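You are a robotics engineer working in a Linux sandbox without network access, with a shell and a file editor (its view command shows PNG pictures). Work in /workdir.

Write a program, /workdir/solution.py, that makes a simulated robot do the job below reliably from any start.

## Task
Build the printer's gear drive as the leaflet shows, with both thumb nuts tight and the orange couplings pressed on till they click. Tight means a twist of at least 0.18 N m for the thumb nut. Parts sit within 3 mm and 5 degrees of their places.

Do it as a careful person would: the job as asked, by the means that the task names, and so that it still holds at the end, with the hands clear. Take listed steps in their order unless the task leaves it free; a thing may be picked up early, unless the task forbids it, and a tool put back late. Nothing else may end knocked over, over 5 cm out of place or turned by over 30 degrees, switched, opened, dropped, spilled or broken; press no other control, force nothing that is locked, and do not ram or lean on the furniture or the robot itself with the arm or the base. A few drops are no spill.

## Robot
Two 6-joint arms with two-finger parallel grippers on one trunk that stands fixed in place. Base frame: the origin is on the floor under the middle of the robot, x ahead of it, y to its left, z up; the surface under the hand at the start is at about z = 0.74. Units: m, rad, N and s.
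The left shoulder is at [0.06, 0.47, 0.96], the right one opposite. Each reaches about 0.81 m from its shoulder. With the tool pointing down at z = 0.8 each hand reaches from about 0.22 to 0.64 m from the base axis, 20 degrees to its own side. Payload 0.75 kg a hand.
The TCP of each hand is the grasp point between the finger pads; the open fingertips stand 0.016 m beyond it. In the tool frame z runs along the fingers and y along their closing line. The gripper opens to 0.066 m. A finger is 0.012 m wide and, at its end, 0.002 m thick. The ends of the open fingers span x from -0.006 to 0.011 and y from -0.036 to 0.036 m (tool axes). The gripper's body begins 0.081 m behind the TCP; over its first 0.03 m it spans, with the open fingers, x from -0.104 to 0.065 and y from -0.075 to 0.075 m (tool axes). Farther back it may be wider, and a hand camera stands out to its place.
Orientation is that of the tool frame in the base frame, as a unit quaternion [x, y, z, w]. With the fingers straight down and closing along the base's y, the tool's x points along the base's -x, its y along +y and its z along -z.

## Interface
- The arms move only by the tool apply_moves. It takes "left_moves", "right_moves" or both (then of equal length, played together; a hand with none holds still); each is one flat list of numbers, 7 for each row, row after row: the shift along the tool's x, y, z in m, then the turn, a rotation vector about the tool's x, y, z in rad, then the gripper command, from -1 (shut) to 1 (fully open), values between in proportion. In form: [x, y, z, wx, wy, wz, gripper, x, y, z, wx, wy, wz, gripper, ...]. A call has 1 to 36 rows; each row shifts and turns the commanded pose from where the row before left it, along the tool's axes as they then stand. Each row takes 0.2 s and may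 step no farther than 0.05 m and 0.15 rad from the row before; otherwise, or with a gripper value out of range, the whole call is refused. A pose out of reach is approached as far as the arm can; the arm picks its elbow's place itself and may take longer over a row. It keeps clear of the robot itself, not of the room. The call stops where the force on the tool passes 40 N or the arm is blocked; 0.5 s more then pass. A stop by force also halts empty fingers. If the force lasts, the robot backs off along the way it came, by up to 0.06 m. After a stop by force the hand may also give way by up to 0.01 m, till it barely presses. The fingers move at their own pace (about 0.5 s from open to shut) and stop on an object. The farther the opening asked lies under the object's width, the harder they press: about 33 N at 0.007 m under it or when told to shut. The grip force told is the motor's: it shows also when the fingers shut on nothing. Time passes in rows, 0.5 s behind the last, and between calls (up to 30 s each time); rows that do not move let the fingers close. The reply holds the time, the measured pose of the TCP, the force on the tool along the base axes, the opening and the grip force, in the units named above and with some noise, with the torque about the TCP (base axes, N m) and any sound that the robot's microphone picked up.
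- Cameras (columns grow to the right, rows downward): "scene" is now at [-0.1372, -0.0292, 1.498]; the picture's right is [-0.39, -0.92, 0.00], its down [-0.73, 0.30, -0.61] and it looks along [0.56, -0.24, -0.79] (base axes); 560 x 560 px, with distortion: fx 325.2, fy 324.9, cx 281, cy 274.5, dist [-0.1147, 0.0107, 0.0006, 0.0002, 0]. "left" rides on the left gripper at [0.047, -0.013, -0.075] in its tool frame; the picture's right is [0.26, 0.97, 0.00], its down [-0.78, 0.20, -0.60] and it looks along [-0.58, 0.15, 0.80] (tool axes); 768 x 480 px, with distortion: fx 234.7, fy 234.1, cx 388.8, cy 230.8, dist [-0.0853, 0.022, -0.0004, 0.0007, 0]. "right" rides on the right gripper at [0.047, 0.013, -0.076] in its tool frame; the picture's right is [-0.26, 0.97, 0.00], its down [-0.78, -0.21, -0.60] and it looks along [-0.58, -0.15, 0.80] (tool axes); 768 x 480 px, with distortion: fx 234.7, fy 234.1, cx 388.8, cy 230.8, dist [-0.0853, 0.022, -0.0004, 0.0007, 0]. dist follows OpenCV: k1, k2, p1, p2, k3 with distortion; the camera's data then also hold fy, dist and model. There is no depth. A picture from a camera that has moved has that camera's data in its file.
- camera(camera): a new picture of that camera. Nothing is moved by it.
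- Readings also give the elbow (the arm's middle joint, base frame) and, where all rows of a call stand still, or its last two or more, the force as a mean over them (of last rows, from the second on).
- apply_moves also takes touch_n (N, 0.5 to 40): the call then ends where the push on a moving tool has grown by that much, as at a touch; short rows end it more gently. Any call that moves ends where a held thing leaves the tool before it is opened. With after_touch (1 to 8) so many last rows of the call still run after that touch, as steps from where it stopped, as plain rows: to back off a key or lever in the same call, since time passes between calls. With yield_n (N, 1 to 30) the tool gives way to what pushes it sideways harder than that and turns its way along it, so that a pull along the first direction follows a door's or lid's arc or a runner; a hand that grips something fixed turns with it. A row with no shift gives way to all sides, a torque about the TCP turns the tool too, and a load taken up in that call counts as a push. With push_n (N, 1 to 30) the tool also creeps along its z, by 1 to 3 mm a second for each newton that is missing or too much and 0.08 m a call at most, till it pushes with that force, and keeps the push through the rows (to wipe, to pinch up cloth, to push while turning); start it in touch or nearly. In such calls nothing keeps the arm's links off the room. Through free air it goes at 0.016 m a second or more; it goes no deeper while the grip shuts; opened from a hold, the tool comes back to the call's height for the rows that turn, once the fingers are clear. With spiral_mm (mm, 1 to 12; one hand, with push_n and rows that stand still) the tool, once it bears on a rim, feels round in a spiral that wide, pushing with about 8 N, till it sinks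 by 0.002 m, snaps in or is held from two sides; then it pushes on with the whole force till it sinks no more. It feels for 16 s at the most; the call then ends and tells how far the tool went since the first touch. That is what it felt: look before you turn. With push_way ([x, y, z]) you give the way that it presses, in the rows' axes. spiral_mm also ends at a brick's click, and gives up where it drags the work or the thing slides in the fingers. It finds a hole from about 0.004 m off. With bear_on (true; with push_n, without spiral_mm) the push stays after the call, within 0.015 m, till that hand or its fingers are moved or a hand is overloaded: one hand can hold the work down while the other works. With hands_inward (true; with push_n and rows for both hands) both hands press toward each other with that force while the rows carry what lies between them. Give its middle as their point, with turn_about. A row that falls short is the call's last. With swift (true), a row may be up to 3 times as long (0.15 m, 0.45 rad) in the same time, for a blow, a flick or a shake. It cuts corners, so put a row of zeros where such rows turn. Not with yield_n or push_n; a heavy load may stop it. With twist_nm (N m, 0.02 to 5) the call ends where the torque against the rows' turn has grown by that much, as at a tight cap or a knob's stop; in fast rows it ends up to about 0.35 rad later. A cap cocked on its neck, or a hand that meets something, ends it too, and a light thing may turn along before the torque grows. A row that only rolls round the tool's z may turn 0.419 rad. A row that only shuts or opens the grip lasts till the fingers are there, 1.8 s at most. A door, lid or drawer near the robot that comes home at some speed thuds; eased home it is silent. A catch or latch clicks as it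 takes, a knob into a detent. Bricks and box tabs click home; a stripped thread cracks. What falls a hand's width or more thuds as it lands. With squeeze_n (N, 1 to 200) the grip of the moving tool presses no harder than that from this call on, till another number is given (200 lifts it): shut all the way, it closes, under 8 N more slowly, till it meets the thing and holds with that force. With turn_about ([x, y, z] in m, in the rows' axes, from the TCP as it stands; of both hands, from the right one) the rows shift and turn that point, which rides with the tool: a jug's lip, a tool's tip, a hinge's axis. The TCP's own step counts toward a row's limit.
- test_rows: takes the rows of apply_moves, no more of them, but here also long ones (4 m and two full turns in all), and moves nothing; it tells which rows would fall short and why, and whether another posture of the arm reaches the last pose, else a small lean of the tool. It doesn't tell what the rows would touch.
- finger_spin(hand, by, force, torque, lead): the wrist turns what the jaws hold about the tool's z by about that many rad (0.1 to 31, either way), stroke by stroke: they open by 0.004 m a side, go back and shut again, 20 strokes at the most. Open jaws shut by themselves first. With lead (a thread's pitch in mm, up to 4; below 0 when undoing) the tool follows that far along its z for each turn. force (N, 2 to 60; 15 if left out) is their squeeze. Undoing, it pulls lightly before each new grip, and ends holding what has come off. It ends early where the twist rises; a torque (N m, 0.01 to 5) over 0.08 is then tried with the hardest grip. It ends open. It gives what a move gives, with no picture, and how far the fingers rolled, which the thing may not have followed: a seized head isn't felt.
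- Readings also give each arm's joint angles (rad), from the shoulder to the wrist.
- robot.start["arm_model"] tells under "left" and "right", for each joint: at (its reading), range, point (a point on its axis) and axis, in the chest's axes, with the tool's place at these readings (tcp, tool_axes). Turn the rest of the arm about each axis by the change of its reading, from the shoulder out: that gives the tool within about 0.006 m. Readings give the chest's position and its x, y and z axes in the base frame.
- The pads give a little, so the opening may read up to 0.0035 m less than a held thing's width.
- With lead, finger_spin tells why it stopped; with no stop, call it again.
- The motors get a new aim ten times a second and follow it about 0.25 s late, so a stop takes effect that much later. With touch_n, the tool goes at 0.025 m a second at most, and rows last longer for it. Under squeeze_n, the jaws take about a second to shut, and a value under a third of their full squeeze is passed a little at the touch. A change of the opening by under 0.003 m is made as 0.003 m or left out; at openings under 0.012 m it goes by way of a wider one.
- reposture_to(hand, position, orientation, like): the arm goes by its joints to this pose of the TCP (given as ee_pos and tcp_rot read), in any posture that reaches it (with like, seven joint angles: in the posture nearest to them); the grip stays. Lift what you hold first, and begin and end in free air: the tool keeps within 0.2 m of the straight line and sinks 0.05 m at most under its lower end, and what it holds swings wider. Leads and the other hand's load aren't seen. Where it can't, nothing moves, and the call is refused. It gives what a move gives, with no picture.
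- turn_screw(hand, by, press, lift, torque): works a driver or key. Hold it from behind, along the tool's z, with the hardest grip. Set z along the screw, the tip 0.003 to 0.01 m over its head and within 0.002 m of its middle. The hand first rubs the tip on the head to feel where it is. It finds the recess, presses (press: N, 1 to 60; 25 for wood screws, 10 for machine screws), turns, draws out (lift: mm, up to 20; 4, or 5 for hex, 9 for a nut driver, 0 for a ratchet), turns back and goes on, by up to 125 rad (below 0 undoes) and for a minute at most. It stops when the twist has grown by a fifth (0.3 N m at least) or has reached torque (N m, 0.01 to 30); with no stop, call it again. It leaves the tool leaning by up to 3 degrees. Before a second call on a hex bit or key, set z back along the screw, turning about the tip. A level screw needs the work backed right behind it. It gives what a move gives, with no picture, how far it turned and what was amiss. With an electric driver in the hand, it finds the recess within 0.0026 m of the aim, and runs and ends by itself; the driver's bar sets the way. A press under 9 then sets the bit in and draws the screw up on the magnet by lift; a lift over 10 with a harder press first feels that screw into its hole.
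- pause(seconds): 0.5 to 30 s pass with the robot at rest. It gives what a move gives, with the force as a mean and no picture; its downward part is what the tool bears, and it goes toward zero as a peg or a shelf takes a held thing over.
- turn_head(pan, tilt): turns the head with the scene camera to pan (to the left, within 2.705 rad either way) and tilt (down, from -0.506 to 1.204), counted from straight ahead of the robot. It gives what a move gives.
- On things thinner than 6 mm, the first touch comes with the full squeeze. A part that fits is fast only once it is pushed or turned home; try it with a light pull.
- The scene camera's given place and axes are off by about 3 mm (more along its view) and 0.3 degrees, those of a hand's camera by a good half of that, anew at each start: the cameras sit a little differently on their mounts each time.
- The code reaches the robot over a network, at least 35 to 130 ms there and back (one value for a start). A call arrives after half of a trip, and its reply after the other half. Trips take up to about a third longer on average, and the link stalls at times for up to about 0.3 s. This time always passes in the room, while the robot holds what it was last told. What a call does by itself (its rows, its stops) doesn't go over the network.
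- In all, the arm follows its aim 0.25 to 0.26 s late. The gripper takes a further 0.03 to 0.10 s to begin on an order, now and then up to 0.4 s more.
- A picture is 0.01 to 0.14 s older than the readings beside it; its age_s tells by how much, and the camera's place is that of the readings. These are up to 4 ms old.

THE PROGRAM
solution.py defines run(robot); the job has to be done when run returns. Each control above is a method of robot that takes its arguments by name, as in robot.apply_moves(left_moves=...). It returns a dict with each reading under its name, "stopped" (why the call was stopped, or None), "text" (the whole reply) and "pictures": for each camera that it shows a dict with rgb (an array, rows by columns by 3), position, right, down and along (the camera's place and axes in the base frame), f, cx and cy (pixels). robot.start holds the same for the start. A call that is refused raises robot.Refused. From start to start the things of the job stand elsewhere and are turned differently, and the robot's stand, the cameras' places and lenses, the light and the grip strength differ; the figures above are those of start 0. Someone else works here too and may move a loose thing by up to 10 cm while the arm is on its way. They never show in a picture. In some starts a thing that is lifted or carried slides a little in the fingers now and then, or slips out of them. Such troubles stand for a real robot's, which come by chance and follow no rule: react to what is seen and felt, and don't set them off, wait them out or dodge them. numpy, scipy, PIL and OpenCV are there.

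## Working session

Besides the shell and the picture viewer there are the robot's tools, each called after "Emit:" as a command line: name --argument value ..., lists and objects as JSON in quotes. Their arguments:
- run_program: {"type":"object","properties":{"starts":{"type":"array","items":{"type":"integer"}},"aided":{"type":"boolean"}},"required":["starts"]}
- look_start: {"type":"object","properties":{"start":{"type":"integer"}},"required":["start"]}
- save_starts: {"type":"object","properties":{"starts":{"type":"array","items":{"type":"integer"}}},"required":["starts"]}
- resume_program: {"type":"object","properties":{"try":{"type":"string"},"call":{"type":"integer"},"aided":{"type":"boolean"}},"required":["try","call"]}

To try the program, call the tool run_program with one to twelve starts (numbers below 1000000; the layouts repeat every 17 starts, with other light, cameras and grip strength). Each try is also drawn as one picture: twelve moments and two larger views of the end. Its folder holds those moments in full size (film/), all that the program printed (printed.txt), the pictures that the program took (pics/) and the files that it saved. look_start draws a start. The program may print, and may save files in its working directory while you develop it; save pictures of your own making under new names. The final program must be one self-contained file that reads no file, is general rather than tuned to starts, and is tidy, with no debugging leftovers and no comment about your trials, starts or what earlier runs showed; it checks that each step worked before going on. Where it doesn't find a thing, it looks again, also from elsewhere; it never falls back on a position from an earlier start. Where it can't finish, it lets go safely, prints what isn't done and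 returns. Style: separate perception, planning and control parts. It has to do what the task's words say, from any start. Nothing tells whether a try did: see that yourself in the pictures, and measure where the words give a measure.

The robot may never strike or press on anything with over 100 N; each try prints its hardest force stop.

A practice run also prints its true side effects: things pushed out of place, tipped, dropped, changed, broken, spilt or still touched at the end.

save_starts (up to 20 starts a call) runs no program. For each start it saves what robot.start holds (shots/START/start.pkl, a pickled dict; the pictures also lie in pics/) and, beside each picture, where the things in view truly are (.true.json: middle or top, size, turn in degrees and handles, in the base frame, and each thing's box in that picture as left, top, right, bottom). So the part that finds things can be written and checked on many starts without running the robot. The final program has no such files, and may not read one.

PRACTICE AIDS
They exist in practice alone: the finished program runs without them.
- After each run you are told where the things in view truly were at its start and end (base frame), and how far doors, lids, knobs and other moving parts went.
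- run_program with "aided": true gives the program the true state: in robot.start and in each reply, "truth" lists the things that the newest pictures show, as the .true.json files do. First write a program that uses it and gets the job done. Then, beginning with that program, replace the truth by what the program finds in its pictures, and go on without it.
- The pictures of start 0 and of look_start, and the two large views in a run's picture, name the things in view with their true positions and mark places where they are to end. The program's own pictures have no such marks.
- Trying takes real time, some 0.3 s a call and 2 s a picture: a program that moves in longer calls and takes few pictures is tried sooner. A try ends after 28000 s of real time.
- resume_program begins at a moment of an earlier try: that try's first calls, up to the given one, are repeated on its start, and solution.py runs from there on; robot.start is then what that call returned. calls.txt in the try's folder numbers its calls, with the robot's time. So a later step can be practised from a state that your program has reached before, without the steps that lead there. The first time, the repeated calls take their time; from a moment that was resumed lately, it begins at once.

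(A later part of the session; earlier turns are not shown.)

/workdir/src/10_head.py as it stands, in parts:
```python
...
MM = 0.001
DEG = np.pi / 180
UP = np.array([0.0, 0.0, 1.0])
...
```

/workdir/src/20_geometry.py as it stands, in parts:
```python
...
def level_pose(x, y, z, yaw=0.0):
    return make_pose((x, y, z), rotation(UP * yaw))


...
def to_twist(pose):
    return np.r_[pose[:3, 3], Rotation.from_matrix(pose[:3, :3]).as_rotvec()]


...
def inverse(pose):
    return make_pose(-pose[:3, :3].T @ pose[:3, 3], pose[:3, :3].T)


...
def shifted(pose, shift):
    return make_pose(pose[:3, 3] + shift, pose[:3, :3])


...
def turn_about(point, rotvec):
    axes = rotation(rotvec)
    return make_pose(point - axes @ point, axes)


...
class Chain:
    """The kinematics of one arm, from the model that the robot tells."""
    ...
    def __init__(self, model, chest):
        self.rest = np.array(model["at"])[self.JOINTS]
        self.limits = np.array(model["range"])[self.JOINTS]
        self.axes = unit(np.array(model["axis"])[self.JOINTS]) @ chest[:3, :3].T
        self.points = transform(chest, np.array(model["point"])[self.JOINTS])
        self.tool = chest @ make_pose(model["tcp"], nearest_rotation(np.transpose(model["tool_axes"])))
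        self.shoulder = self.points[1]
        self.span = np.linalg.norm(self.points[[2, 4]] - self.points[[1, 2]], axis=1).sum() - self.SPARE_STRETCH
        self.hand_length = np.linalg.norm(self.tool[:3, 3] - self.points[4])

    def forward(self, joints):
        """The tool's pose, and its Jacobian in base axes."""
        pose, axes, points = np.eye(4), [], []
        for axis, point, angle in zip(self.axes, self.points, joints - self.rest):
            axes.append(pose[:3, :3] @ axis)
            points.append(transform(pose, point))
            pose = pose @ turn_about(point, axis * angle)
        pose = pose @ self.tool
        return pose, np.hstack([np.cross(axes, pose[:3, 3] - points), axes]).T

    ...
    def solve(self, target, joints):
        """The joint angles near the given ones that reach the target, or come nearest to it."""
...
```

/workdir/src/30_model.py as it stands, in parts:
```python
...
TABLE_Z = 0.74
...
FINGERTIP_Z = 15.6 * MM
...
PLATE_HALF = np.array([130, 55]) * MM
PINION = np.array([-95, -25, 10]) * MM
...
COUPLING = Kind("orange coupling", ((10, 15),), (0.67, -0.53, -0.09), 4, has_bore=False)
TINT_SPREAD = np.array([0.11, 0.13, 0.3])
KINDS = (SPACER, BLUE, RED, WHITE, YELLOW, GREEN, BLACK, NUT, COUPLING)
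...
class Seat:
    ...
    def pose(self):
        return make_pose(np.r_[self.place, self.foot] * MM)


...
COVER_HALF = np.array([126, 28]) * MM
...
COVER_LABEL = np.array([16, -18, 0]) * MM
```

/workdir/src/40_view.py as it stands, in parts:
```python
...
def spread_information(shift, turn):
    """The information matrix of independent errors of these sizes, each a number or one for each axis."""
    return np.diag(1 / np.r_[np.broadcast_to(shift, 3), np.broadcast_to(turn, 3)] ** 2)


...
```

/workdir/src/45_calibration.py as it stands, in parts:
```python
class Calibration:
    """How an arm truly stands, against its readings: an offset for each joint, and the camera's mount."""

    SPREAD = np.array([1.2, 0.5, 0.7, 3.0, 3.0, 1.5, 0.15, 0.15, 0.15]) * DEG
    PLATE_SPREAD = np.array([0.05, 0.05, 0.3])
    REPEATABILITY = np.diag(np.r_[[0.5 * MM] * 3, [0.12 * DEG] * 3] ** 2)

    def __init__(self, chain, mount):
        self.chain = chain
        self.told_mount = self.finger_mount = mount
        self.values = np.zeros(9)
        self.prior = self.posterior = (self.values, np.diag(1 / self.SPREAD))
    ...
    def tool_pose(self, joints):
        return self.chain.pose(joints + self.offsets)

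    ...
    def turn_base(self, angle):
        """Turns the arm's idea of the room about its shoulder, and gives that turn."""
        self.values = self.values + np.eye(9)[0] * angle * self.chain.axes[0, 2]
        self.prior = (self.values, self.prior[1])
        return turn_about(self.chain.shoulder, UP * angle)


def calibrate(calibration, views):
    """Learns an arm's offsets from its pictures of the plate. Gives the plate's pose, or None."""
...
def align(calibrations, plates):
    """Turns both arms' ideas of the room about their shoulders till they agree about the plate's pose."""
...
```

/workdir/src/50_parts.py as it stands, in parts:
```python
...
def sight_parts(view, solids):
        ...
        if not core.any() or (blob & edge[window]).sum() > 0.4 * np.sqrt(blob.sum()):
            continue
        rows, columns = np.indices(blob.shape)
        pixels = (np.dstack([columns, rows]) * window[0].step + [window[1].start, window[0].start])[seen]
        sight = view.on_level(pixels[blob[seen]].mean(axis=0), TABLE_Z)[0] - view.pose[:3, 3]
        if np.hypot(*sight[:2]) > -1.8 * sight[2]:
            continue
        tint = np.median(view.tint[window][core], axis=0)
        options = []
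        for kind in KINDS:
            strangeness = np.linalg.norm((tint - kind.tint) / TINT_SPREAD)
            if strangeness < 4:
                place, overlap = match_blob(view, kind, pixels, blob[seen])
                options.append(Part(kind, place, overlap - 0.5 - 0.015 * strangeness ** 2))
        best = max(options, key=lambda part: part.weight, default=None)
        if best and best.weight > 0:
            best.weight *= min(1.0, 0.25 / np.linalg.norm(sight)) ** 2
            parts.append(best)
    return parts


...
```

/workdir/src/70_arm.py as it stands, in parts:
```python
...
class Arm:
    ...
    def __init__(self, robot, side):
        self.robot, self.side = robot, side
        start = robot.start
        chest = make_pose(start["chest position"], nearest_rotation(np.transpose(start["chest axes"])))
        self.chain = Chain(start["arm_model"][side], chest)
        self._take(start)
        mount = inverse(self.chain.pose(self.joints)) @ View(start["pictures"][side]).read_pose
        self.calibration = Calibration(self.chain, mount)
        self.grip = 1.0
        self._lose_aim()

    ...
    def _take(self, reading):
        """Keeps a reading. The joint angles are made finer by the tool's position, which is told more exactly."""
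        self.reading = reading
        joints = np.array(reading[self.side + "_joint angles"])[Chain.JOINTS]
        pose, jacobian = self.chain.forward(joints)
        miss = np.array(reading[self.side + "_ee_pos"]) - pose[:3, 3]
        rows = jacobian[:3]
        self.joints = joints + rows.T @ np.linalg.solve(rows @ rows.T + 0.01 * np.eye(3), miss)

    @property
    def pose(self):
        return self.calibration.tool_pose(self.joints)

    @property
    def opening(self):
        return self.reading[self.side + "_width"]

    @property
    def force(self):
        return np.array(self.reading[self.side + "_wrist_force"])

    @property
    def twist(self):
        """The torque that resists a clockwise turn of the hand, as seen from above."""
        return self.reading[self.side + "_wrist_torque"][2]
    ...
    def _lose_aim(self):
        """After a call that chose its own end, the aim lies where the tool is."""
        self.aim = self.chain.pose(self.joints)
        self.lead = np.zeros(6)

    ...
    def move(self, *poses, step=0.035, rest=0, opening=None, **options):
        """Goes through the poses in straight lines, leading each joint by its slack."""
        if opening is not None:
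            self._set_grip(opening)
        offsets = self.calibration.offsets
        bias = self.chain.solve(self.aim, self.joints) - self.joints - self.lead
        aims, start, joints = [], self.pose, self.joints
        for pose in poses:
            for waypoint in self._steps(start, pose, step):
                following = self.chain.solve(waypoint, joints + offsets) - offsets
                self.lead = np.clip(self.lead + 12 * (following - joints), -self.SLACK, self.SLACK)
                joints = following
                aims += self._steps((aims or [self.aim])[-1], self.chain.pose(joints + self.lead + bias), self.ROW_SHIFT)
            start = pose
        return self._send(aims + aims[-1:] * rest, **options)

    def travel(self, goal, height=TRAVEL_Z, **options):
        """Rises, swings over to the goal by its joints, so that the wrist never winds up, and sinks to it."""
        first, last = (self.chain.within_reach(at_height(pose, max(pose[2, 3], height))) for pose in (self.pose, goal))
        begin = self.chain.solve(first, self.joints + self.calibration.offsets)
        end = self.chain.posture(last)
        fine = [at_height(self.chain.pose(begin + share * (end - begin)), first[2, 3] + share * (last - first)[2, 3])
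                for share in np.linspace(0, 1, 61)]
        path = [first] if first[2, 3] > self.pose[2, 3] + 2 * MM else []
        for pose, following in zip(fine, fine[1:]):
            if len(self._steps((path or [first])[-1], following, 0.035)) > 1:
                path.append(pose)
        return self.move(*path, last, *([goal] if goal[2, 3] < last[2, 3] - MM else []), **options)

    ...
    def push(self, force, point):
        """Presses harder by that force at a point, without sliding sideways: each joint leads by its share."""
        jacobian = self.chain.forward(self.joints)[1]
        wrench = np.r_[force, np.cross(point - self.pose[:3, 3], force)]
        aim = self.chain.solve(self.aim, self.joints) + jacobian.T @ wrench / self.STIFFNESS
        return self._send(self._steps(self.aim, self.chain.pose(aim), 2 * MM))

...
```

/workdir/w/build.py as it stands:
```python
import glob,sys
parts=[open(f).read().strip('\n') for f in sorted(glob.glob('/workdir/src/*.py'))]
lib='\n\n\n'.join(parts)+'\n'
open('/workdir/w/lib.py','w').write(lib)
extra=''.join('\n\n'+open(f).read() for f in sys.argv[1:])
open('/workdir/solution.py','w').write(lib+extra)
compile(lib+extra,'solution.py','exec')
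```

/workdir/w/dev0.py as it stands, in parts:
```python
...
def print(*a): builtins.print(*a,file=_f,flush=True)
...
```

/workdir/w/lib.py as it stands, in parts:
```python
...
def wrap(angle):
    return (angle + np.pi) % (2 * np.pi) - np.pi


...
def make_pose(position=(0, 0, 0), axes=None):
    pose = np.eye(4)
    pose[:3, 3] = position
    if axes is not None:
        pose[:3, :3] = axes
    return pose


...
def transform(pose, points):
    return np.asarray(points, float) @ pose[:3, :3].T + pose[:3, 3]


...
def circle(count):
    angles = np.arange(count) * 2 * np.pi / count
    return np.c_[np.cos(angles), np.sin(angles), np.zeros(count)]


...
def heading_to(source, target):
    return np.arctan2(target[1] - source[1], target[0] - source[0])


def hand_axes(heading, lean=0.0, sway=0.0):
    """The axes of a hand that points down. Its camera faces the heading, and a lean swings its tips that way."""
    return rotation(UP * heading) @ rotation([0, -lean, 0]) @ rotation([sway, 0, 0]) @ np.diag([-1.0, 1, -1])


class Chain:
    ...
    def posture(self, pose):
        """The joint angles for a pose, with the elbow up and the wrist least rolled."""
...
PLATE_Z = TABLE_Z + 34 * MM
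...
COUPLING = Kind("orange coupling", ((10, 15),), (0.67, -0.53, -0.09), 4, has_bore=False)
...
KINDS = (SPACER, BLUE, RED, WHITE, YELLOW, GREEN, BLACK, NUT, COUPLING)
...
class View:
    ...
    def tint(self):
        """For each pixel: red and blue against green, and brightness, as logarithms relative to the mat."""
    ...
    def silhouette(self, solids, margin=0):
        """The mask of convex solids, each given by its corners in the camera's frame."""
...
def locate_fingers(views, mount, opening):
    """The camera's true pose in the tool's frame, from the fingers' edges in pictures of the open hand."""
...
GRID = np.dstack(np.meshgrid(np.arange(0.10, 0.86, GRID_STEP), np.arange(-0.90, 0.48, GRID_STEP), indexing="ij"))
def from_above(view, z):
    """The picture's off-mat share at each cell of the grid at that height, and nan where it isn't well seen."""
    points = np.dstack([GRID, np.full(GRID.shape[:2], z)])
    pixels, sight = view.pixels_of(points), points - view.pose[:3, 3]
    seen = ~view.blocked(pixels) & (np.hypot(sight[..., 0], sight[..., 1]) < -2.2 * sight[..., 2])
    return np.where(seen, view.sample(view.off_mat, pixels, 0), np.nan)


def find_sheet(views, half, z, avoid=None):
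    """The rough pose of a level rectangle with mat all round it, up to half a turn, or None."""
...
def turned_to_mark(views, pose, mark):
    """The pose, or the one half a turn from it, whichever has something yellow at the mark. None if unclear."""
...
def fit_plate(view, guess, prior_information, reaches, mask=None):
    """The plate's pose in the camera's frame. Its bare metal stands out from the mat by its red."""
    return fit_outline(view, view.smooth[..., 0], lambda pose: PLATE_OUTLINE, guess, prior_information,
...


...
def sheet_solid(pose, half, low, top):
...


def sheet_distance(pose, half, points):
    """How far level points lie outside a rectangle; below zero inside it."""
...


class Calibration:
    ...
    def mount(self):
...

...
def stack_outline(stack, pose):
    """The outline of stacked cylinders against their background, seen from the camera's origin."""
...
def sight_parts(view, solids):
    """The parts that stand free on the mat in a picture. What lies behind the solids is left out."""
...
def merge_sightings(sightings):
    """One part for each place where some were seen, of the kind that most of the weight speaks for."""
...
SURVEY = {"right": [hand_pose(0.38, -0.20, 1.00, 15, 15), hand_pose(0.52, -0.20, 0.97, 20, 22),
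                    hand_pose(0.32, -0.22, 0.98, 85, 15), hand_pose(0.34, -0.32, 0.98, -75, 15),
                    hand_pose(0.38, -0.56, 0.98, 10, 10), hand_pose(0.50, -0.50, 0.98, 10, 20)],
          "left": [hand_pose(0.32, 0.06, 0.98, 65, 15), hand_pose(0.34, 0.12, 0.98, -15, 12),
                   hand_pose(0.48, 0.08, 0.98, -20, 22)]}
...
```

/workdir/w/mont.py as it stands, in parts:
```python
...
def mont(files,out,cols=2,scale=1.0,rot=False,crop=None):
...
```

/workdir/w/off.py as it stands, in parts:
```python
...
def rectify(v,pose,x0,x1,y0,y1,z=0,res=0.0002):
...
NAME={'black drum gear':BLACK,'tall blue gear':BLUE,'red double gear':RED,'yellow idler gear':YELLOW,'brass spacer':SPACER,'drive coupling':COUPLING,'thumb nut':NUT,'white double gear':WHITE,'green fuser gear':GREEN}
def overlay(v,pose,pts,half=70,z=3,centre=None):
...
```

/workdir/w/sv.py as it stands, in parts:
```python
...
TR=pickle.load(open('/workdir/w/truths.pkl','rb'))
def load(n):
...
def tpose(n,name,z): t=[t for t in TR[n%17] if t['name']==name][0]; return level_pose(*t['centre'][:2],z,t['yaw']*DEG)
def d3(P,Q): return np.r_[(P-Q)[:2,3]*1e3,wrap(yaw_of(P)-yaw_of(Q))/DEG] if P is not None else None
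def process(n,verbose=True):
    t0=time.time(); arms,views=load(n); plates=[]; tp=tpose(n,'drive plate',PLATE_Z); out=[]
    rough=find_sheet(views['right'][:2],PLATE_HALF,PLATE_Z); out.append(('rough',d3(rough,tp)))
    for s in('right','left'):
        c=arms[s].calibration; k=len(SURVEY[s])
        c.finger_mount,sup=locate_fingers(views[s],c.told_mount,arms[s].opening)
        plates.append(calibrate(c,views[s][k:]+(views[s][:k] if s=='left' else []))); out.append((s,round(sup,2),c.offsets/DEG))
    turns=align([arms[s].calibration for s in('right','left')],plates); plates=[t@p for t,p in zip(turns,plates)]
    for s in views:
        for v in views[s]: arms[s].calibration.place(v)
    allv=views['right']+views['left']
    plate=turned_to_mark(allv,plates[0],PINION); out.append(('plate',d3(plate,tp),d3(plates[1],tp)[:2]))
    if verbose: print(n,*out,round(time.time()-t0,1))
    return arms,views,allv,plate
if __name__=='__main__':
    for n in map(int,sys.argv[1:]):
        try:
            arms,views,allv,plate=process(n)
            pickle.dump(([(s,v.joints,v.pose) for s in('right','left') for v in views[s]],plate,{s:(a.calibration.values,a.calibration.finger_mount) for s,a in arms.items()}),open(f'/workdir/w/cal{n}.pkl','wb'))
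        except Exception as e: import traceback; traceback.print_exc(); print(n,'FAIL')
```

```bash
cd /workdir; sed -i 's/np.array(\[1.2, 0.5, 0.7, 3.0, 3.0, 1.5, 0.15, 0.15, 0.15\])/np.array([0.3, 0.3, 0.3, 4.0, 2.5, 4.0, 0.15, 0.15, 0.15])/' src/45_calibration.py; python3 w/build.py; cat > w/sv2.py <<'E'
from sv import *
import lib
for n in map(int,sys.argv[1:]):
    arms,views=load(n); tp=tpose(n,'drive plate',PLATE_Z); out=[]
    for s in('right','left'):
        c=arms[s].calibration; k=len(SURVEY[s]); c.finger_mount,sup=locate_fingers(views[s],c.told_mount,arms[s].opening)
        ol=c.learn; last=[]
        def learn(a,b): r=ol(a,b); last[:]=[r[1]]; return r
        c.learn=learn
        p=calibrate(c,views[s][k:]+views[s][:k]); d=d3(p,tp); d[2]=(d[2]+90)%180-90; out+=[s,d.round(1),last[0].round(1)]
    print(n,*out)
E
cd w; (python3 sv2.py $(seq 101 109) > o1.txt 2>&1 & python3 sv2.py $(seq 110 117) > o2.txt 2>&1; wait); cat o1.txt o2.txt | sed 's/array//g; s/  */ /g'
```

```text
101 right [-1.5 -5.7 -0.5] [1.2 1.9 0.9 1.2 1.8 0.7 1.6 1.5 3.5 1.2 4.7] left [7.1 5. 0.3] [1.4 0.9 1.1 1.4]
102 right [-5.1 7. 1.3] [0.5 1.4 1.3 1.2 1.3 1.3 1.2 1.2 2.6 2. 1.7 0.8] left [-13.2 -4. -0.2] [1.4 3.4 1.6 1.3]
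103 right [ 14.2 -25.1 -2. ] [0.8 1.9 2.4 1.7 2. 1.5 2.2 1.1 2.3 1.2 2.8] left [-4.4 0.5 0. ] [0.8 1.6 1.2 1.5]
104 right [ 6.2 -0.3 0.4] [1.1 0.9 1.3 1.1 0.7 1.3 2. 1.3 2.9 1.4 2.5] left [-14.7 -9.6 -0.6] [0.8 2.3 1.1 1.6]
105 right [16.4 -7.9 -1.3] [0.5 0.8 0.9 1.2 1.2 1.5 2.1 1.1 3.5 1.6] left [ 9.9 1. -0.4] [0.7 1. 0.8 1.4]
106 right [ 7.7 -24.7 -2.5] [1.9 2.3 3.2 2.1 3.7 1.8 2.9 1.8 2.1 3.8] left [ 5.9 10.7 1.1] [0.7 1.6 0.7 2.3]
107 right [ 5.3 -9.3 -1.4] [1.3 2.2 3. 1.2 1.4 1.9 2. 1.5 1.3 2.5] left [-11.7 -3.6 -0.9] [0.5 1.3 0.8 0.9]
108 right [1.5 1.2 0.6] [0.9 1.2 1. 1.1 0.9 1.3 2.2 1.1 2.2 1.3 2.2 1.1] left [-2. 1.5 0.3] [1.2 1.2 1.2 2.1]
109 right [ 10.7 -17.7 -1.5] [0.5 1.9 1.6 1.1 1.2 1.2 2.2 0.9 2.3 2.4] left [-9.4 -3.9 -0.4] [0.9 1.2 1.1 0.8]
110 right [-9.7 -2.1 -0.3] [0.6 1.7 1.9 1.3 1.6 1.1 1.6 1.2 2.4 1. ] left [12.7 11.2 1. ] [0.7 1.1 1. 1.4]
111 right [-9.1 7.7 0.3] [0.5 0.9 0.7 1.1 1.1 1.2 1.1 1.4] left [ 1.6 0.2 -0.4] [1.4 0.8 0.7 0.6 0.9]
112 right [ 3.9 -6.8 -0.7] [1.2 1.9 2.8 2.2 1.1 2.3 2.3 1.3 1.5 2.7 3.4] left [-2.3 -4.7 -0.6] [0.6 1.2 1.4 1.2]
113 right [ 6.8 11. 1.1] [0.7 2.4 1.7 1.2 1.9 1.8 3.5 1. 4.1 2.4 1.2] left [12.8 13.1 1. ] [1.2 2.1 1.4 2.4]
114 right [-1.1 -6.8 -0.6] [0.8 2. 2.2 1.1 1.1 1.4 2.9 2.2 3.6] left [ 4.1 -0.1 0.2] [1.8 2.7 2.4]
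115 right [-6.3 -3.5 -0.6] [0.9 1.8 1.5 1.5 0.5 0.9 2.4 1. 2.5 1.3 2.1 0.9] left [ 2.3 0.8 -0.7] [0.9 1.2 0.9 4.8 1.9]
116 right [-3.3 16.2 1.9] [0.8 0.8 1.5 1.6 1.2 1.7 2.7 1. 1.3 1.7 1.9 1. ] left [-4.9 -5.7 -0.4] [0.7 1.3 1.2 0.9 1.6]
117 right [ 1.1 -14.1 -1.4] [0.8 0.8 2.6 1.6 1.7 2.4 2.1 1.3 1.6 2.4] left [-2.6 3.1 0.3] [0.5 1. 0.9 1.5]
```

```bash
cd /workdir/w; cat > sv2.py <<'E'
from sv import *
for n in map(int,sys.argv[1:]):
    arms,views=load(n); tp=tpose(n,'drive plate',PLATE_Z); out=[]; P=[]
    for s in('right','left'):
        c=arms[s].calibration; k=len(SURVEY[s]); c.finger_mount,sup=locate_fingers(views[s],c.told_mount,arms[s].opening)
        p=calibrate(c,views[s][k:]+views[s][:k])
        S=c.chain.shoulder; q=c.chain.posture(make_pose(S*[1,1,0]+[.45,0,.8],hand_axes(0)))
        e=wrap(heading_to(S,c.chain.pose(q)[:3,3])-heading_to(S,c.tool_pose(q)[:3,3])); p=c.turn_base(e)@p; P.append(p)
        d=d3(p,tp); d[2]=(d[2]+90)%180-90; out+=[s,round(e/DEG,1),d.round(1)]
    t=align([arms[s].calibration for s in('right','left')],P)
    print(n,*out,d3(t[0]@P[0],tp)[:2].round(1),d3(t[1]@P[1],tp)[:2].round(1))
E
(python3 sv2.py $(seq 101 109) > o1.txt 2>&1 & python3 sv2.py $(seq 110 117) > o2.txt 2>&1; wait); cat o1.txt o2.txt | sed 's/array//g; s/  */ /g'
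```

```text
101 right 0.6 [-3.8 -1.1 0. ] left -0.5 [ 1.3 1.1 -0.2] [-3.2 -2.3] [-3.2 -1.9]
102 right -1.0 [-1.8 -0.1 0.3] left 0.7 [-3.9 0.9 0.5] [-2.6 1.6] [-2.6 1.5]
103 right 2.5 [ 4.3 -4.4 0.5] left 0.1 [-2.9 1.5 0.1] [0.5 3. ] [0.5 3.9]
104 right 0.0 [ 6.2 -0.3 0.4] left 1.3 [-0.2 0.2 0.6] [3.9 3.1] [3.9 3. ]
105 right 0.8 [11.9 -0.8 -0.4] left -0.0 [ 9.7 0.8 -0.5] [10.5 1.2] [10.5 1.4]
106 right 2.7 [-4.3 -3.5 0.3] left -1.1 [-7.2 2.1 -0. ] [-7.2 1.2] [-7.2 2.1]
107 right 1.0 [-0. -1. -0.5] left 0.4 [-7.2 -0.1 -0.5] [-2.8 3.2] [-2.9 3.3]
108 right -0.3 [ 2.5 -1.3 0.3] left -0.2 [-4.2 0.2 0.2] [0.8 2.9] [0.8 3.2]
109 right 1.7 [ 1.8 -3.6 0.2] left 0.5 [-4.3 -0.2 0.1] [-1.5 1.4] [-1.5 1.9]
110 right 0.2 [-10.5 -0.7 -0.1] left -1.1 [-0.7 2.5 -0.2] [-9.1 -3.1] [-9.1 -2.6]
111 right -1.0 [-2.8 1.9 -0.7] left -0.1 [ 0.8 -0.3 -0.5] [-0.3 -0.4] [-0.3 -1. ]
112 right 0.6 [ 1.3 -1.4 -0. ] left 0.6 [ 5.1 0.6 -0. ] [ 1.6 -2.1] [ 1.6 -1.9]
113 right -1.1 [12.7 2. -0.1] left -1.2 [-1. 3.4 -0.3] [8. 9.2] [7.9 9.6]
114 right 0.7 [-5.4 -1.6 0. ] left 0.2 [6.3 1.6 0.5] [-2.5 -5.1] [-2.5 -5.1]
115 right 0.3 [-7.1 -1.5 -0.4] left 0.0 [ 2.7 1. -0.7] [-5.8 -4.5] [-5.8 -4. ]
116 right -1.7 [4.9 2.8 0.2] left 0.5 [ 1.6 -1.5 0.1] [5.6 1.6] [5.6 1.1]
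117 right 1.7 [-8.6 -1.3 0.2] left -0.4 [-6.6 0.2 -0.1] [-8.4 -1.6] [-8.4 -1.1]
```

```bash
cd /workdir; cat > src/45_calibration.py <<'E'
# ---- the arms' own errors

class Calibration:
    """How an arm truly stands, against its readings: an offset for each joint, and the camera's mount.

    Pictures cannot tell where the arm's base is. That is settled by the fingertips lying about where they are read.
    """

    SPREAD = np.array([0.3, 0.3, 4.0, 2.5, 4.0, 0.15, 0.15, 0.15]) * DEG
    PLATE_SPREAD = np.array([0.05, 0.05, 0.3])
    REPEATABILITY = np.diag(np.r_[[0.5 * MM] * 3, [0.12 * DEG] * 3] ** 2)
    USUAL_REACH = 0.45

    def __init__(self, chain, mount):
        self.told_chain = chain
        self.told_mount = self.finger_mount = mount
        self.usual_pose = make_pose(chain.shoulder + (self.USUAL_REACH, 0, -0.16), hand_axes(0))
        self.usual_joints = chain.posture(self.usual_pose)
        self.prior = self.posterior = (np.zeros(8), np.diag(1 / self.SPREAD))
        self.adopt(np.zeros(8))

    def _model(self, values):
        chain = copy(self.told_chain)
        chain.rest = chain.rest - np.r_[0, values[:5]]
        ahead, aside, _ = (chain.pose(self.usual_joints) - self.usual_pose)[:3, 3]
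        chain.rest[0] += aside / self.USUAL_REACH * chain.axes[0, 2]
        chain.points, chain.tool = chain.points - (ahead, 0, 0), shifted(chain.tool, (-ahead, 0, 0))
        return chain, turn_about(UP * FINGERTIP_Z, values[5:8]) @ self.finger_mount

    def adopt(self, values):
        self.values = values
        self.chain, self.mount = self._model(values)

    def place(self, view):
        view.pose = self.chain.pose(view.joints) @ self.mount

    def learn(self, sightings, plate):
        """Fits the offsets to sightings (view, fit) of a plate that stood still. Gives its pose and each miss."""
        whiteners = [np.linalg.cholesky(np.linalg.inv(
            np.linalg.inv(fit.information + spread_information(0.1, 1.0)) + self.REPEATABILITY)).T
            for _, fit in sightings]

        def moved_plate(values):
            return plate @ level_pose(*values[8:10], 0, values[10])

        def misses(values):
            (chain, mount), place = self._model(values), moved_plate(values)
            rows = [whiten @ to_twist(inverse(chain.pose(view.joints) @ mount @ fit.pose) @ place)
                    for (view, fit), whiten in zip(sightings, whiteners)]
            return np.r_[np.ravel(rows), self.prior[1] @ (values[:8] - self.prior[0]), values[8:] / self.PLATE_SPREAD]

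        result = least_squares(misses, np.r_[self.values, np.zeros(3)], x_scale=0.01, max_nfev=8)
        self.adopt(result.x[:8])
        covariance = np.linalg.inv(result.jac.T @ result.jac)[:8, :8]
        self.posterior = (self.values, np.linalg.cholesky(np.linalg.inv(covariance)).T)
        return moved_plate(result.x), np.linalg.norm(result.fun[:-11].reshape(-1, 6), axis=1)


def calibrate(calibration, views):
    """Learns an arm's offsets from its pictures of the plate. Gives the plate's pose up to half a turn, or None."""
    plate, sightings = None, []
    for view in views:
        calibration.place(view)
        guess = find_sheet([view], PLATE_HALF, PLATE_Z) if plate is None else plate
        if guess is None:
            continue
        reaches = (20, 12, 6, 3, 2, 2) if len(sightings) < 2 else (10, 6, 3, 2, 2)
        fit = fit_plate(view, inverse(view.pose) @ guess, spread_information(0.03, 0.15), reaches)
        if fit.support > 0.75 and fit.inliers > 120:
            sightings.append((view, fit))
            plate, _ = calibration.learn(sightings, guess)
    while len(sightings) > 2:
        plate, misses = calibration.learn(sightings, plate)
        if misses.max() < 8:
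            calibration.prior = calibration.posterior
            for view in views:
                calibration.place(view)
            return plate
        del sightings[misses.argmax()]
    calibration.adopt(calibration.prior[0])
    return None
E
python3 - <<'E'
p='/workdir/src/20_geometry.py'; s=open(p).read()
s=s.replace('''        self.shoulder = self.points[1]
''','').replace('''    def forward(self, joints):''','''    @property
    def shoulder(self):
        return self.points[1]

    def forward(self, joints):''')
open(p,'w').write(s)
p='/workdir/src/70_arm.py'; s=open(p).read()
s=s.replace('''        self.chain = Chain(start["arm_model"][side], chest)''','''        self.told = Chain(start["arm_model"][side], chest)''')
s=s.replace('inverse(self.chain.pose(self.joints)) @ View','inverse(self.told.pose(self.joints)) @ View').replace('Calibration(self.chain, mount)','Calibration(self.told, mount)')
s=s.replace('self.chain.forward(','self.told.forward(').replace('''    @property
    def pose(self):
        return self.calibration.tool_pose(self.joints)
''','''    @property
    def chain(self):
        return self.calibration.chain

    @property
    def pose(self):
        return self.chain.pose(self.joints)
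''')
s=s.replace('self.aim = self.chain.pose(self.joints)','self.aim = self.told.pose(self.joints)')
s=s.replace('''        offsets = self.calibration.offsets
''','').replace('self.chain.solve(self.aim,','self.told.solve(self.aim,').replace('self.chain.solve(waypoint, joints + offsets) - offsets','self.chain.solve(waypoint, joints)')
s=s.replace('self.chain.pose(joints + self.lead + bias)','self.told.pose(joints + self.lead + bias)').replace('self.joints + self.calibration.offsets','self.joints').replace('self.chain.pose(aim)','self.told.pose(aim)')
open(p,'w').write(s)
p='/workdir/w/sv.py'; s=open(p).read()
a=s.index('def process'); 
s=s[:a]+'''def process(n,verbose=True):
    t0=time.time(); arms,views=load(n); plates=[]; tp=tpose(n,'drive plate',PLATE_Z); out=[]
    for s in('right','left'):
        c=arms[s].calibration; k=len(SURVEY[s])
        c.finger_mount,sup=locate_fingers(views[s],c.told_mount,arms[s].opening); c.adopt(c.values)
        plates.append(calibrate(c,views[s][k:]+views[s][:k]))
    allv=views['right']+views['left']
    plate=turned_to_mark(allv,plates[0],PINION); out.append(('plate',d3(plate,tp).round(1),d3(plates[1],tp)[:2].round(1)))
    cover=find_sheet(allv,COVER_HALF,TABLE_Z+.002,sheet_distance(plate,PLATE_HALF,GRID)<.005); cover=turned_to_mark(allv,cover,COVER_LABEL); out.append(('cover',d3(cover,tpose(n,'gear cover',0)).round(0)))
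    solids=[sheet_solid(plate,PLATE_HALF,-.034,0),sheet_solid(plate,np.array([.118,.025]),0,.042),sheet_solid(cover,COVER_HALF,-.002,.007)]
    S=[sight_parts(v,solids) for v in allv]; parts=merge_sightings(sum(S,[])); used=set(); err=[]; W=[]
    for t in TR[n%17]:
        if t['name'] in NAME:
            m=[p for p in parts if np.linalg.norm(p.place-t['centre'][:2])<.02 and p.kind is NAME[t['name']]]
            if m: used.add(m[0]); err.append(np.linalg.norm(m[0].place-t['centre'][:2])*1e3); W.append(m[0].weight)
            else: out.append(('MISSED',t['name'],t['centre']))
    out.append(('err',np.round([np.median(err),max(err)],1),'w',np.round(sorted(W)[:2],2),'extra',[(p.kind.name,p.place.round(2),round(p.weight,2)) for p in parts if p not in used]))
    if verbose: print(n,*out,round(time.time()-t0,1))
    return arms,views,allv,plate,cover,parts,S
if __name__=='__main__':
    for n in map(int,sys.argv[1:]):
        try: process(n)
        except Exception as e: import traceback; traceback.print_exc(); print(n,'FAIL')
'''
open(p,'w').write(s)
E
grep -n "chain\.\|told\." src/70_arm.py | cut -c1-150; python3 w/build.py; cd w; (python3 sv.py $(seq 101 109) > o1.txt 2>&1 & python3 sv.py $(seq 110 117) > o2.txt 2>&1; wait); cat o1.txt o2.txt | sed 's/array//g; s/np.float64//g; s/  */ /g'
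```

```text
21:        mount = inverse(self.told.pose(self.joints)) @ View(start["pictures"][side]).read_pose
32:        pose, jacobian = self.told.forward(joints)
43:        return self.chain.pose(self.joints)
64:        pose, jacobian = self.told.forward(self.joints)
94:        self.aim = self.told.pose(self.joints)
110:        bias = self.told.solve(self.aim, self.joints) - self.joints - self.lead
114:                following = self.chain.solve(waypoint, joints)
117:                aims += self._steps((aims or [self.aim])[-1], self.told.pose(joints + self.lead + bias), self.ROW_SHIFT)
123:        first, last = (self.chain.within_reach(at_height(pose, max(pose[2, 3], height))) for pose in (self.pose, goal))
124:        begin = self.chain.solve(first, self.joints)
125:        end = self.chain.posture(last)
126:        fine = [at_height(self.chain.pose(begin + share * (end - begin)), first[2, 3] + share * (last - first)[2, 3])
149:        jacobian = self.told.forward(self.joints)[1]
151:        aim = self.told.solve(self.aim, self.joints) + jacobian.T @ wrench / self.STIFFNESS
152:        return self._send(self._steps(self.aim, self.told.pose(aim), 2 * MM))
101 ('plate', ([-0.8, -1.2, 0. ]), ([-1.4, 1.1])) ('cover', ([-4., 0., -1.])) ('MISSED', 'drive coupling', [0.291, 0.217, 0.749]) ('err', ([1.3, 3. ]), 'w', ([0.43, 0.43]), 'extra', [('yellow gear', ([0.29, 0.22]), (0.13))]) 3.1
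102 ('plate', ([ 0.1, -0.1, 0.3]), ([0.7, 0.8])) ('cover', ([-1., 0., 0.])) ('MISSED', 'drive coupling', [0.268, -0.625, 0.749]) ('err', ([1.3, 1.7]), 'w', ([0.23, 0.35]), 'extra', [('yellow gear', ([ 0.27, -0.63]), (0.05))]) 3.0
103 ('plate', ([-2.5, -4.1, 0.5]), ([0.9, 1.5])) ('cover', ([-3., -1., -1.])) ('err', ([ 4. , 10.1]), 'w', ([0.1 , 0.27]), 'extra', []) 2.8
104 ('plate', ([ 0.3, -0.3, 0.4]), ([1.5, 0.1])) ('cover', ([ 1., -1., -1.])) ('err', ([1.1, 2.6]), 'w', ([0.34, 0.35]), 'extra', []) 2.9
105 ('plate', ([-0.4, -0.7, -0.4]), ([0.6, 0.8])) ('cover', ([-3., -2., 2.])) ('MISSED', 'drive coupling', [0.286, 0.227, 0.749]) ('err', ([1.3, 4.3]), 'w', ([0.18, 0.23]), 'extra', [('yellow gear', ([0.29, 0.23]), (0.14)), ('black gear', ([ 0.22, -0.08]), (0.02))]) 2.8
106 ('plate', ([-1.5, -3.6, 0.2]), ([-1. , 2.3])) ('cover', ([-4., -3., 0.])) ('err', ([3.8, 6.1]), 'w', ([0.24, 0.31]), 'extra', []) 2.7
107 ('plate', ([ 0.1, -1. , -0.5]), ([ 0.2, -0.1])) ('cover', ([ 1., -2., 1.])) ('err', ([2. , 3.9]), 'w', ([0.34, 0.4 ]), 'extra', []) 2.8
108 ('plate', ([-0.5, -1.3, 0.3]), ([-0.5, 0.2])) ('cover', ([-1., 0., 1.])) ('err', ([1.2, 3.1]), 'w', ([0.31, 0.33]), 'extra', []) 3.0
109 ('plate', ([-1.8, -3.5, 0.2]), ([ 1.2, -0.3])) ('cover', ([-2., -2., 1.])) ('err', ([2.5, 4.1]), 'w', ([0.13, 0.22]), 'extra', [('blue gear', ([ 0.37, -0.28]), (0.0))]) 2.8
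110 ('plate', ([ 1.2, -0.7, -0.1]), ([-2.4, 2.5])) ('cover', ([0., 4., 0.])) ('err', ([2. , 4.5]), 'w', ([0.33, 0.35]), 'extra', []) 3.1
111 ('plate', ([ 0.4, 2. , -0.7]), ([ 0.5, -0.3])) ('cover', ([-3., 2., -1.])) ('err', ([1.7, 6.7]), 'w', ([0.06, 0.19]), 'extra', []) 2.6
112 ('plate', ([-0.9, -1.4, -0. ]), ([0.7, 0.7])) ('cover', ([ 0., -2., 0.])) ('MISSED', 'drive coupling', [0.287, -0.479, 0.749]) ('err', ([1.3, 3.8]), 'w', ([0.27, 0.27]), 'extra', [('yellow gear', ([ 0.29, -0.48]), (0.09))]) 2.7
113 ('plate', ([-0. , 1.8, -0.1]), ([-1.7, 3.4])) ('cover', ([-1., 4., -1.])) ('err', ([2.3, 4.3]), 'w', ([0.29, 0.3 ]), 'extra', []) 2.8
114 ('plate', ([-1.2, -1.7, 0. ]), ([-0.2, 1.6])) ('cover', ([ 0., -1., 1.])) ('err', ([2. , 2.5]), 'w', ([0.27, 0.38]), 'extra', []) 2.8
115 ('plate', ([-0.1, -1.6, -0.4]), ([-2.1, 1. ])) ('cover', ([-5., 1., -2.])) ('err', ([1.7, 3.3]), 'w', ([0.2 , 0.38]), 'extra', [('white gear', ([ 0.17, -0.2 ]), (0.02))]) 2.9
116 ('plate', ([0.2, 2.7, 0.1]), ([-1.7, -1.5])) ('cover', ([0., 1., 1.])) ('err', ([1.7, 2.8]), 'w', ([0.18, 0.22]), 'extra', []) 3.0
117 ('plate', ([-1.8, -1.5, 0.2]), ([0.8, 0.2])) ('cover', ([-1., -1., -1.])) ('err', ([1.9, 3.4]), 'w', ([0.12, 0.23]), 'extra', []) 2.7
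```

```bash
cd /workdir/w; cat > sv3.py <<'E'
from sv import *
import lib
rows=[]; ims=[]
for n in map(int,sys.argv[1:]):
    arms,views,allv,plate,cover,parts,S=process(n,False)
    for t in TR[n%17]:
        if t['name'] not in NAME: continue
        k=NAME[t['name']]
        for v,ss in zip(allv,S):
            for p in ss:
                if np.linalg.norm(p.place-t['centre'][:2])<.018:
                    P=level_pose(*p.place,TABLE_Z); pose=inverse(v.pose)@P; m=v.silhouette([transform(pose,np.vstack([circle(24)*r*.8+UP*z for z in(lo,hi)])) for r,lo,hi in k.stack])
                    rows.append((k.name,p.kind.name,*np.median(v.tint[m],axis=0),p.weight,n))
                    if k is COUPLING and len(ims)<20 and m.sum()>500: ims.append(overlay(v,pose,stack_outline(k.stack,pose)[0],40,3))
pickle.dump(rows,open('rows%s.pkl'%sys.argv[1],'wb')); mont(ims,'m%s.png'%sys.argv[1],cols=7)
E
(python3 sv3.py $(seq 101 109) & python3 sv3.py $(seq 110 117); wait); python3 - <<'E'
from sv import *
rows=pickle.load(open('rows101.pkl','rb'))+pickle.load(open('rows110.pkl','rb'))
print({t['name']:t['size'] for t in TR[0]})
for k in KINDS:
    r=np.array([x[2:5] for x in rows if x[0]==k.name]); print(k.name,len(r),np.median(r,0),r.std(0),r.min(0),r.max(0),k.tint,[x[1] for x in rows if x[0]==k.name and x[1]!=k.name].__len__())
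E
```

```text
{'drive plate': [0.26, 0.11, 0.076], 'white double gear': [0.055, 0.055, 0.027], 'black drum gear': [0.047, 0.047, 0.018], 'yellow idler gear': [0.029, 0.029, 0.018], 'tall blue gear': [0.025, 0.025, 0.027], 'red double gear': [0.051, 0.051, 0.027], 'green fuser gear': [0.043, 0.043, 0.018], 'gear cover': [0.252, 0.056, 0.011], 'brass spacer': [0.014, 0.014, 0.03], 'thumb nut': [0.026, 0.026, 0.014], 'drive coupling': [0.02, 0.02, 0.019], 'leaflet': [0.42, 0.193, 0.265]}
brass spacer 196 [ 0.25 -0.69 -0.56] [0.06 0.11 0.19] [ 0.18 -0.91 -0.71] [ 0.47 -0.31  0.38] (0.26, -0.53, -0.38) 0
blue gear 98 [-0.04  0.42 -0.48] [0.04 0.04 0.17] [-0.1   0.07 -0.75] [ 0.08  0.47 -0.01] (0.0, 0.39, -0.53) 0
red gear 76 [ 0.93 -0.06 -0.57] [0.04 0.02 0.08] [ 0.82 -0.11 -0.78] [ 1.07 -0.01 -0.32] (0.86, -0.05, -0.43) 0
white gear 88 [ 0.28 -0.04  0.42] [0.02 0.01 0.07] [ 0.19 -0.06 -0.07] [ 0.31 -0.    0.53] (0.27, -0.03, 0.4) 1
yellow gear 185 [ 0.4  -0.57  0.29] [0.02 0.05 0.06] [ 0.32 -0.67  0.1 ] [ 0.45 -0.42  0.44] (0.38, -0.52, 0.17) 0
green gear 83 [-0.16 -0.24 -0.02] [0.03 0.02 0.07] [-0.23 -0.27 -0.23] [-0.09 -0.19  0.1 ] (-0.13, -0.23, 0.0) 0
black gear 75 [ 0.27  0.04 -0.77] [0.01 0.02 0.12] [ 0.23 -0.   -1.12] [ 0.3   0.08 -0.41] (0.27, 0.02, -0.8) 0
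thumb nut 183 [ 0.25  0.02 -0.46] [0.02 0.02 0.15] [ 0.18 -0.04 -0.98] [0.29 0.05 0.  ] (0.26, 0.01, -0.44) 0
orange coupling 174 [ 0.77 -0.69 -0.1 ] [0.05 0.11 0.1 ] [ 0.55 -0.93 -0.33] [ 0.86 -0.32  0.15] (0.67, -0.53, -0.09) 26
```

View /workdir/w/m101.png

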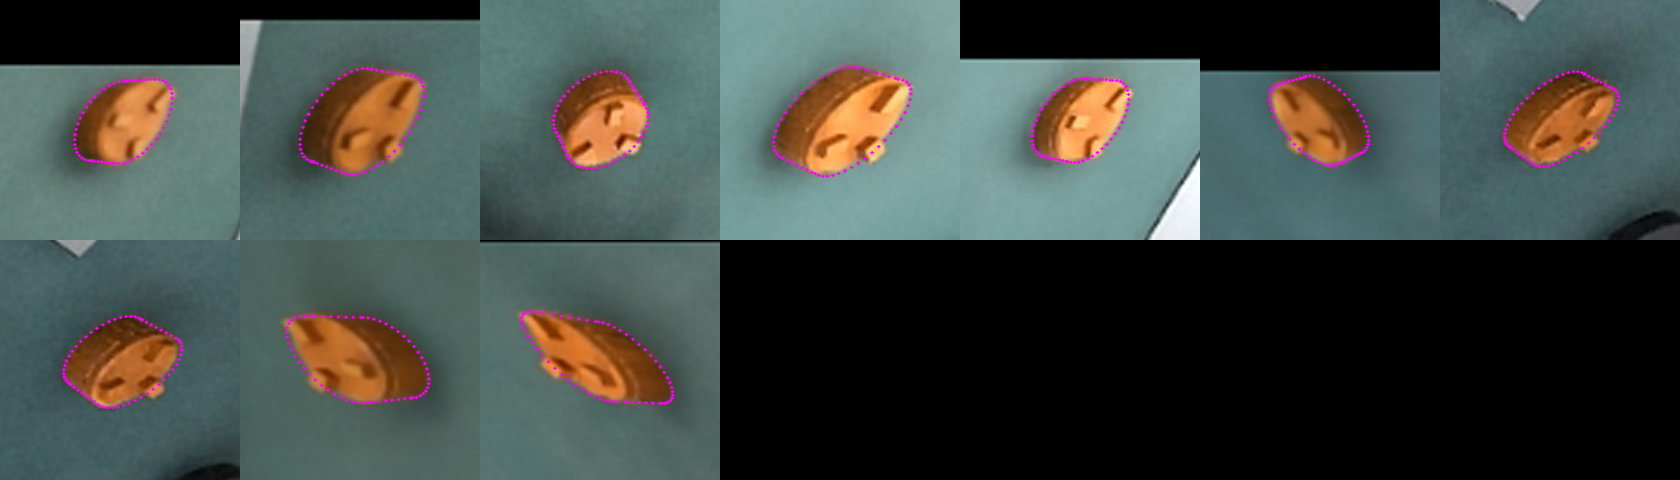

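```bash
cd /workdir; python3 - <<'E'
p='/workdir/src/30_model.py'; s=open(p).read()
for a,b in [('(0.26, -0.53, -0.38)','(0.27, -0.66, -0.5)'),('(0.0, 0.39, -0.53)','(-0.03, 0.42, -0.48)'),('(0.86, -0.05, -0.43)','(0.92, -0.06, -0.54)'),('(0.38, -0.52, 0.17)','(0.40, -0.57, 0.27)'),('(-0.13, -0.23, 0.0)','(-0.16, -0.24, 0.0)'),('(0.67, -0.53, -0.09)','(0.76, -0.67, -0.1)'),('[0.11, 0.13, 0.3]','[0.07, 0.12, 0.22]')]:
    assert a in s; s=s.replace(a,b)
open(p,'w').write(s)
p='/workdir/src/50_parts.py'; s=open(p).read()
s=s.replace('''        options = []
''','''        blob = ndimage.binary_fill_holes(blob & (view.tint[window][..., :2] @ tint[:2] > 0.4 * tint[:2] @ tint[:2]))
        options = []
''').replace('if strangeness < 4:','if strangeness < 4.5 and blob[seen].any():').replace('0.015 * strangeness','0.012 * strangeness')
open(p,'w').write(s)
E
python3 w/build.py; cd w; (python3 sv.py $(seq 101 109) > o1.txt 2>&1 & python3 sv.py $(seq 110 117) > o2.txt 2>&1; wait); cat o1.txt o2.txt | sed 's/array//g; s/np.float64//g; s/  */ /g; s/(.plate.*(.cover[^)]*))//'
python3 - <<'E'
from sv import *
ims=[]
for n in (111,106,104,102):
    arms,views,allv,plate,cover,parts,S=process(n,False)
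    L=np.array([from_above(v,TABLE_Z) for v in allv]); m=np.nan_to_num(np.nanmin(L,0),nan=.5)
    ims.append(cv2.cvtColor(np.uint8(255-m[::-1,::-1]*255),cv2.COLOR_GRAY2BGR))
    if n==111:
        J=[]
        for z in(.80,.83):
          for i in (2,12,3):
            v=allv[i]; im=rectify(v,inverse(v.pose),.05,.30,-.45,.3,z,.0015); 
            for x in np.arange(.1,.3,.05): cv2.line(im,(int((x-.05)/.0015),0),(int((x-.05)/.0015),500),(0,0,255))
            J.append(np.uint8(np.clip(im*1.8,0,255)))
        mont(J,'b.png',cols=6,scale=1.5)
mont(ims,'a.png',cols=2,scale=2)
E
```

```text
101  ('err', ([1.4, 3. ]), 'w', ([0.13, 0.43]), 'extra', []) 3.1
102  ('err', ([1.3, 1.7]), 'w', ([0.07, 0.23]), 'extra', []) 3.0
103  ('err', ([ 4.1, 10.1]), 'w', ([0.09, 0.26]), 'extra', []) 2.7
104  ('err', ([1.1, 2.6]), 'w', ([0.34, 0.34]), 'extra', []) 2.5
105  ('err', ([1.1, 4.3]), 'w', ([0.11, 0.17]), 'extra', [('black gear', ([ 0.22, -0.08]), (0.01))]) 2.8
106  ('err', ([3.8, 5.9]), 'w', ([0.27, 0.45]), 'extra', []) 2.9
107  ('err', ([2. , 3.9]), 'w', ([0.23, 0.41]), 'extra', []) 2.8
108  ('err', ([1.2, 3.1]), 'w', ([0.33, 0.48]), 'extra', []) 3.0
109  ('err', ([2.5, 4.1]), 'w', ([0.25, 0.25]), 'extra', []) 2.3
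110  ('err', ([2. , 4.5]), 'w', ([0.35, 0.52]), 'extra', []) 3.1
111  ('err', ([1.7, 6.7]), 'w', ([0.05, 0.25]), 'extra', []) 2.7
112  ('err', ([1.4, 3.8]), 'w', ([0.2 , 0.25]), 'extra', []) 2.8
113  ('err', ([2.2, 4.3]), 'w', ([0.29, 0.37]), 'extra', []) 2.5
114  ('err', ([2. , 2.3]), 'w', ([0.27, 0.5 ]), 'extra', []) 2.9
115  ('err', ([1.7, 3.3]), 'w', ([0.38, 0.49]), 'extra', [('white gear', ([ 0.17, -0.2 ]), (0.02))]) 3.2
116  ('err', ([1.7, 2.9]), 'w', ([0.46, 0.46]), 'extra', []) 3.1
117  ('err', ([1.9, 3.3]), 'w', ([0.17, 0.23]), 'extra', []) 2.6<stdin>:5: RuntimeWarning: All-NaN slice encountered
```

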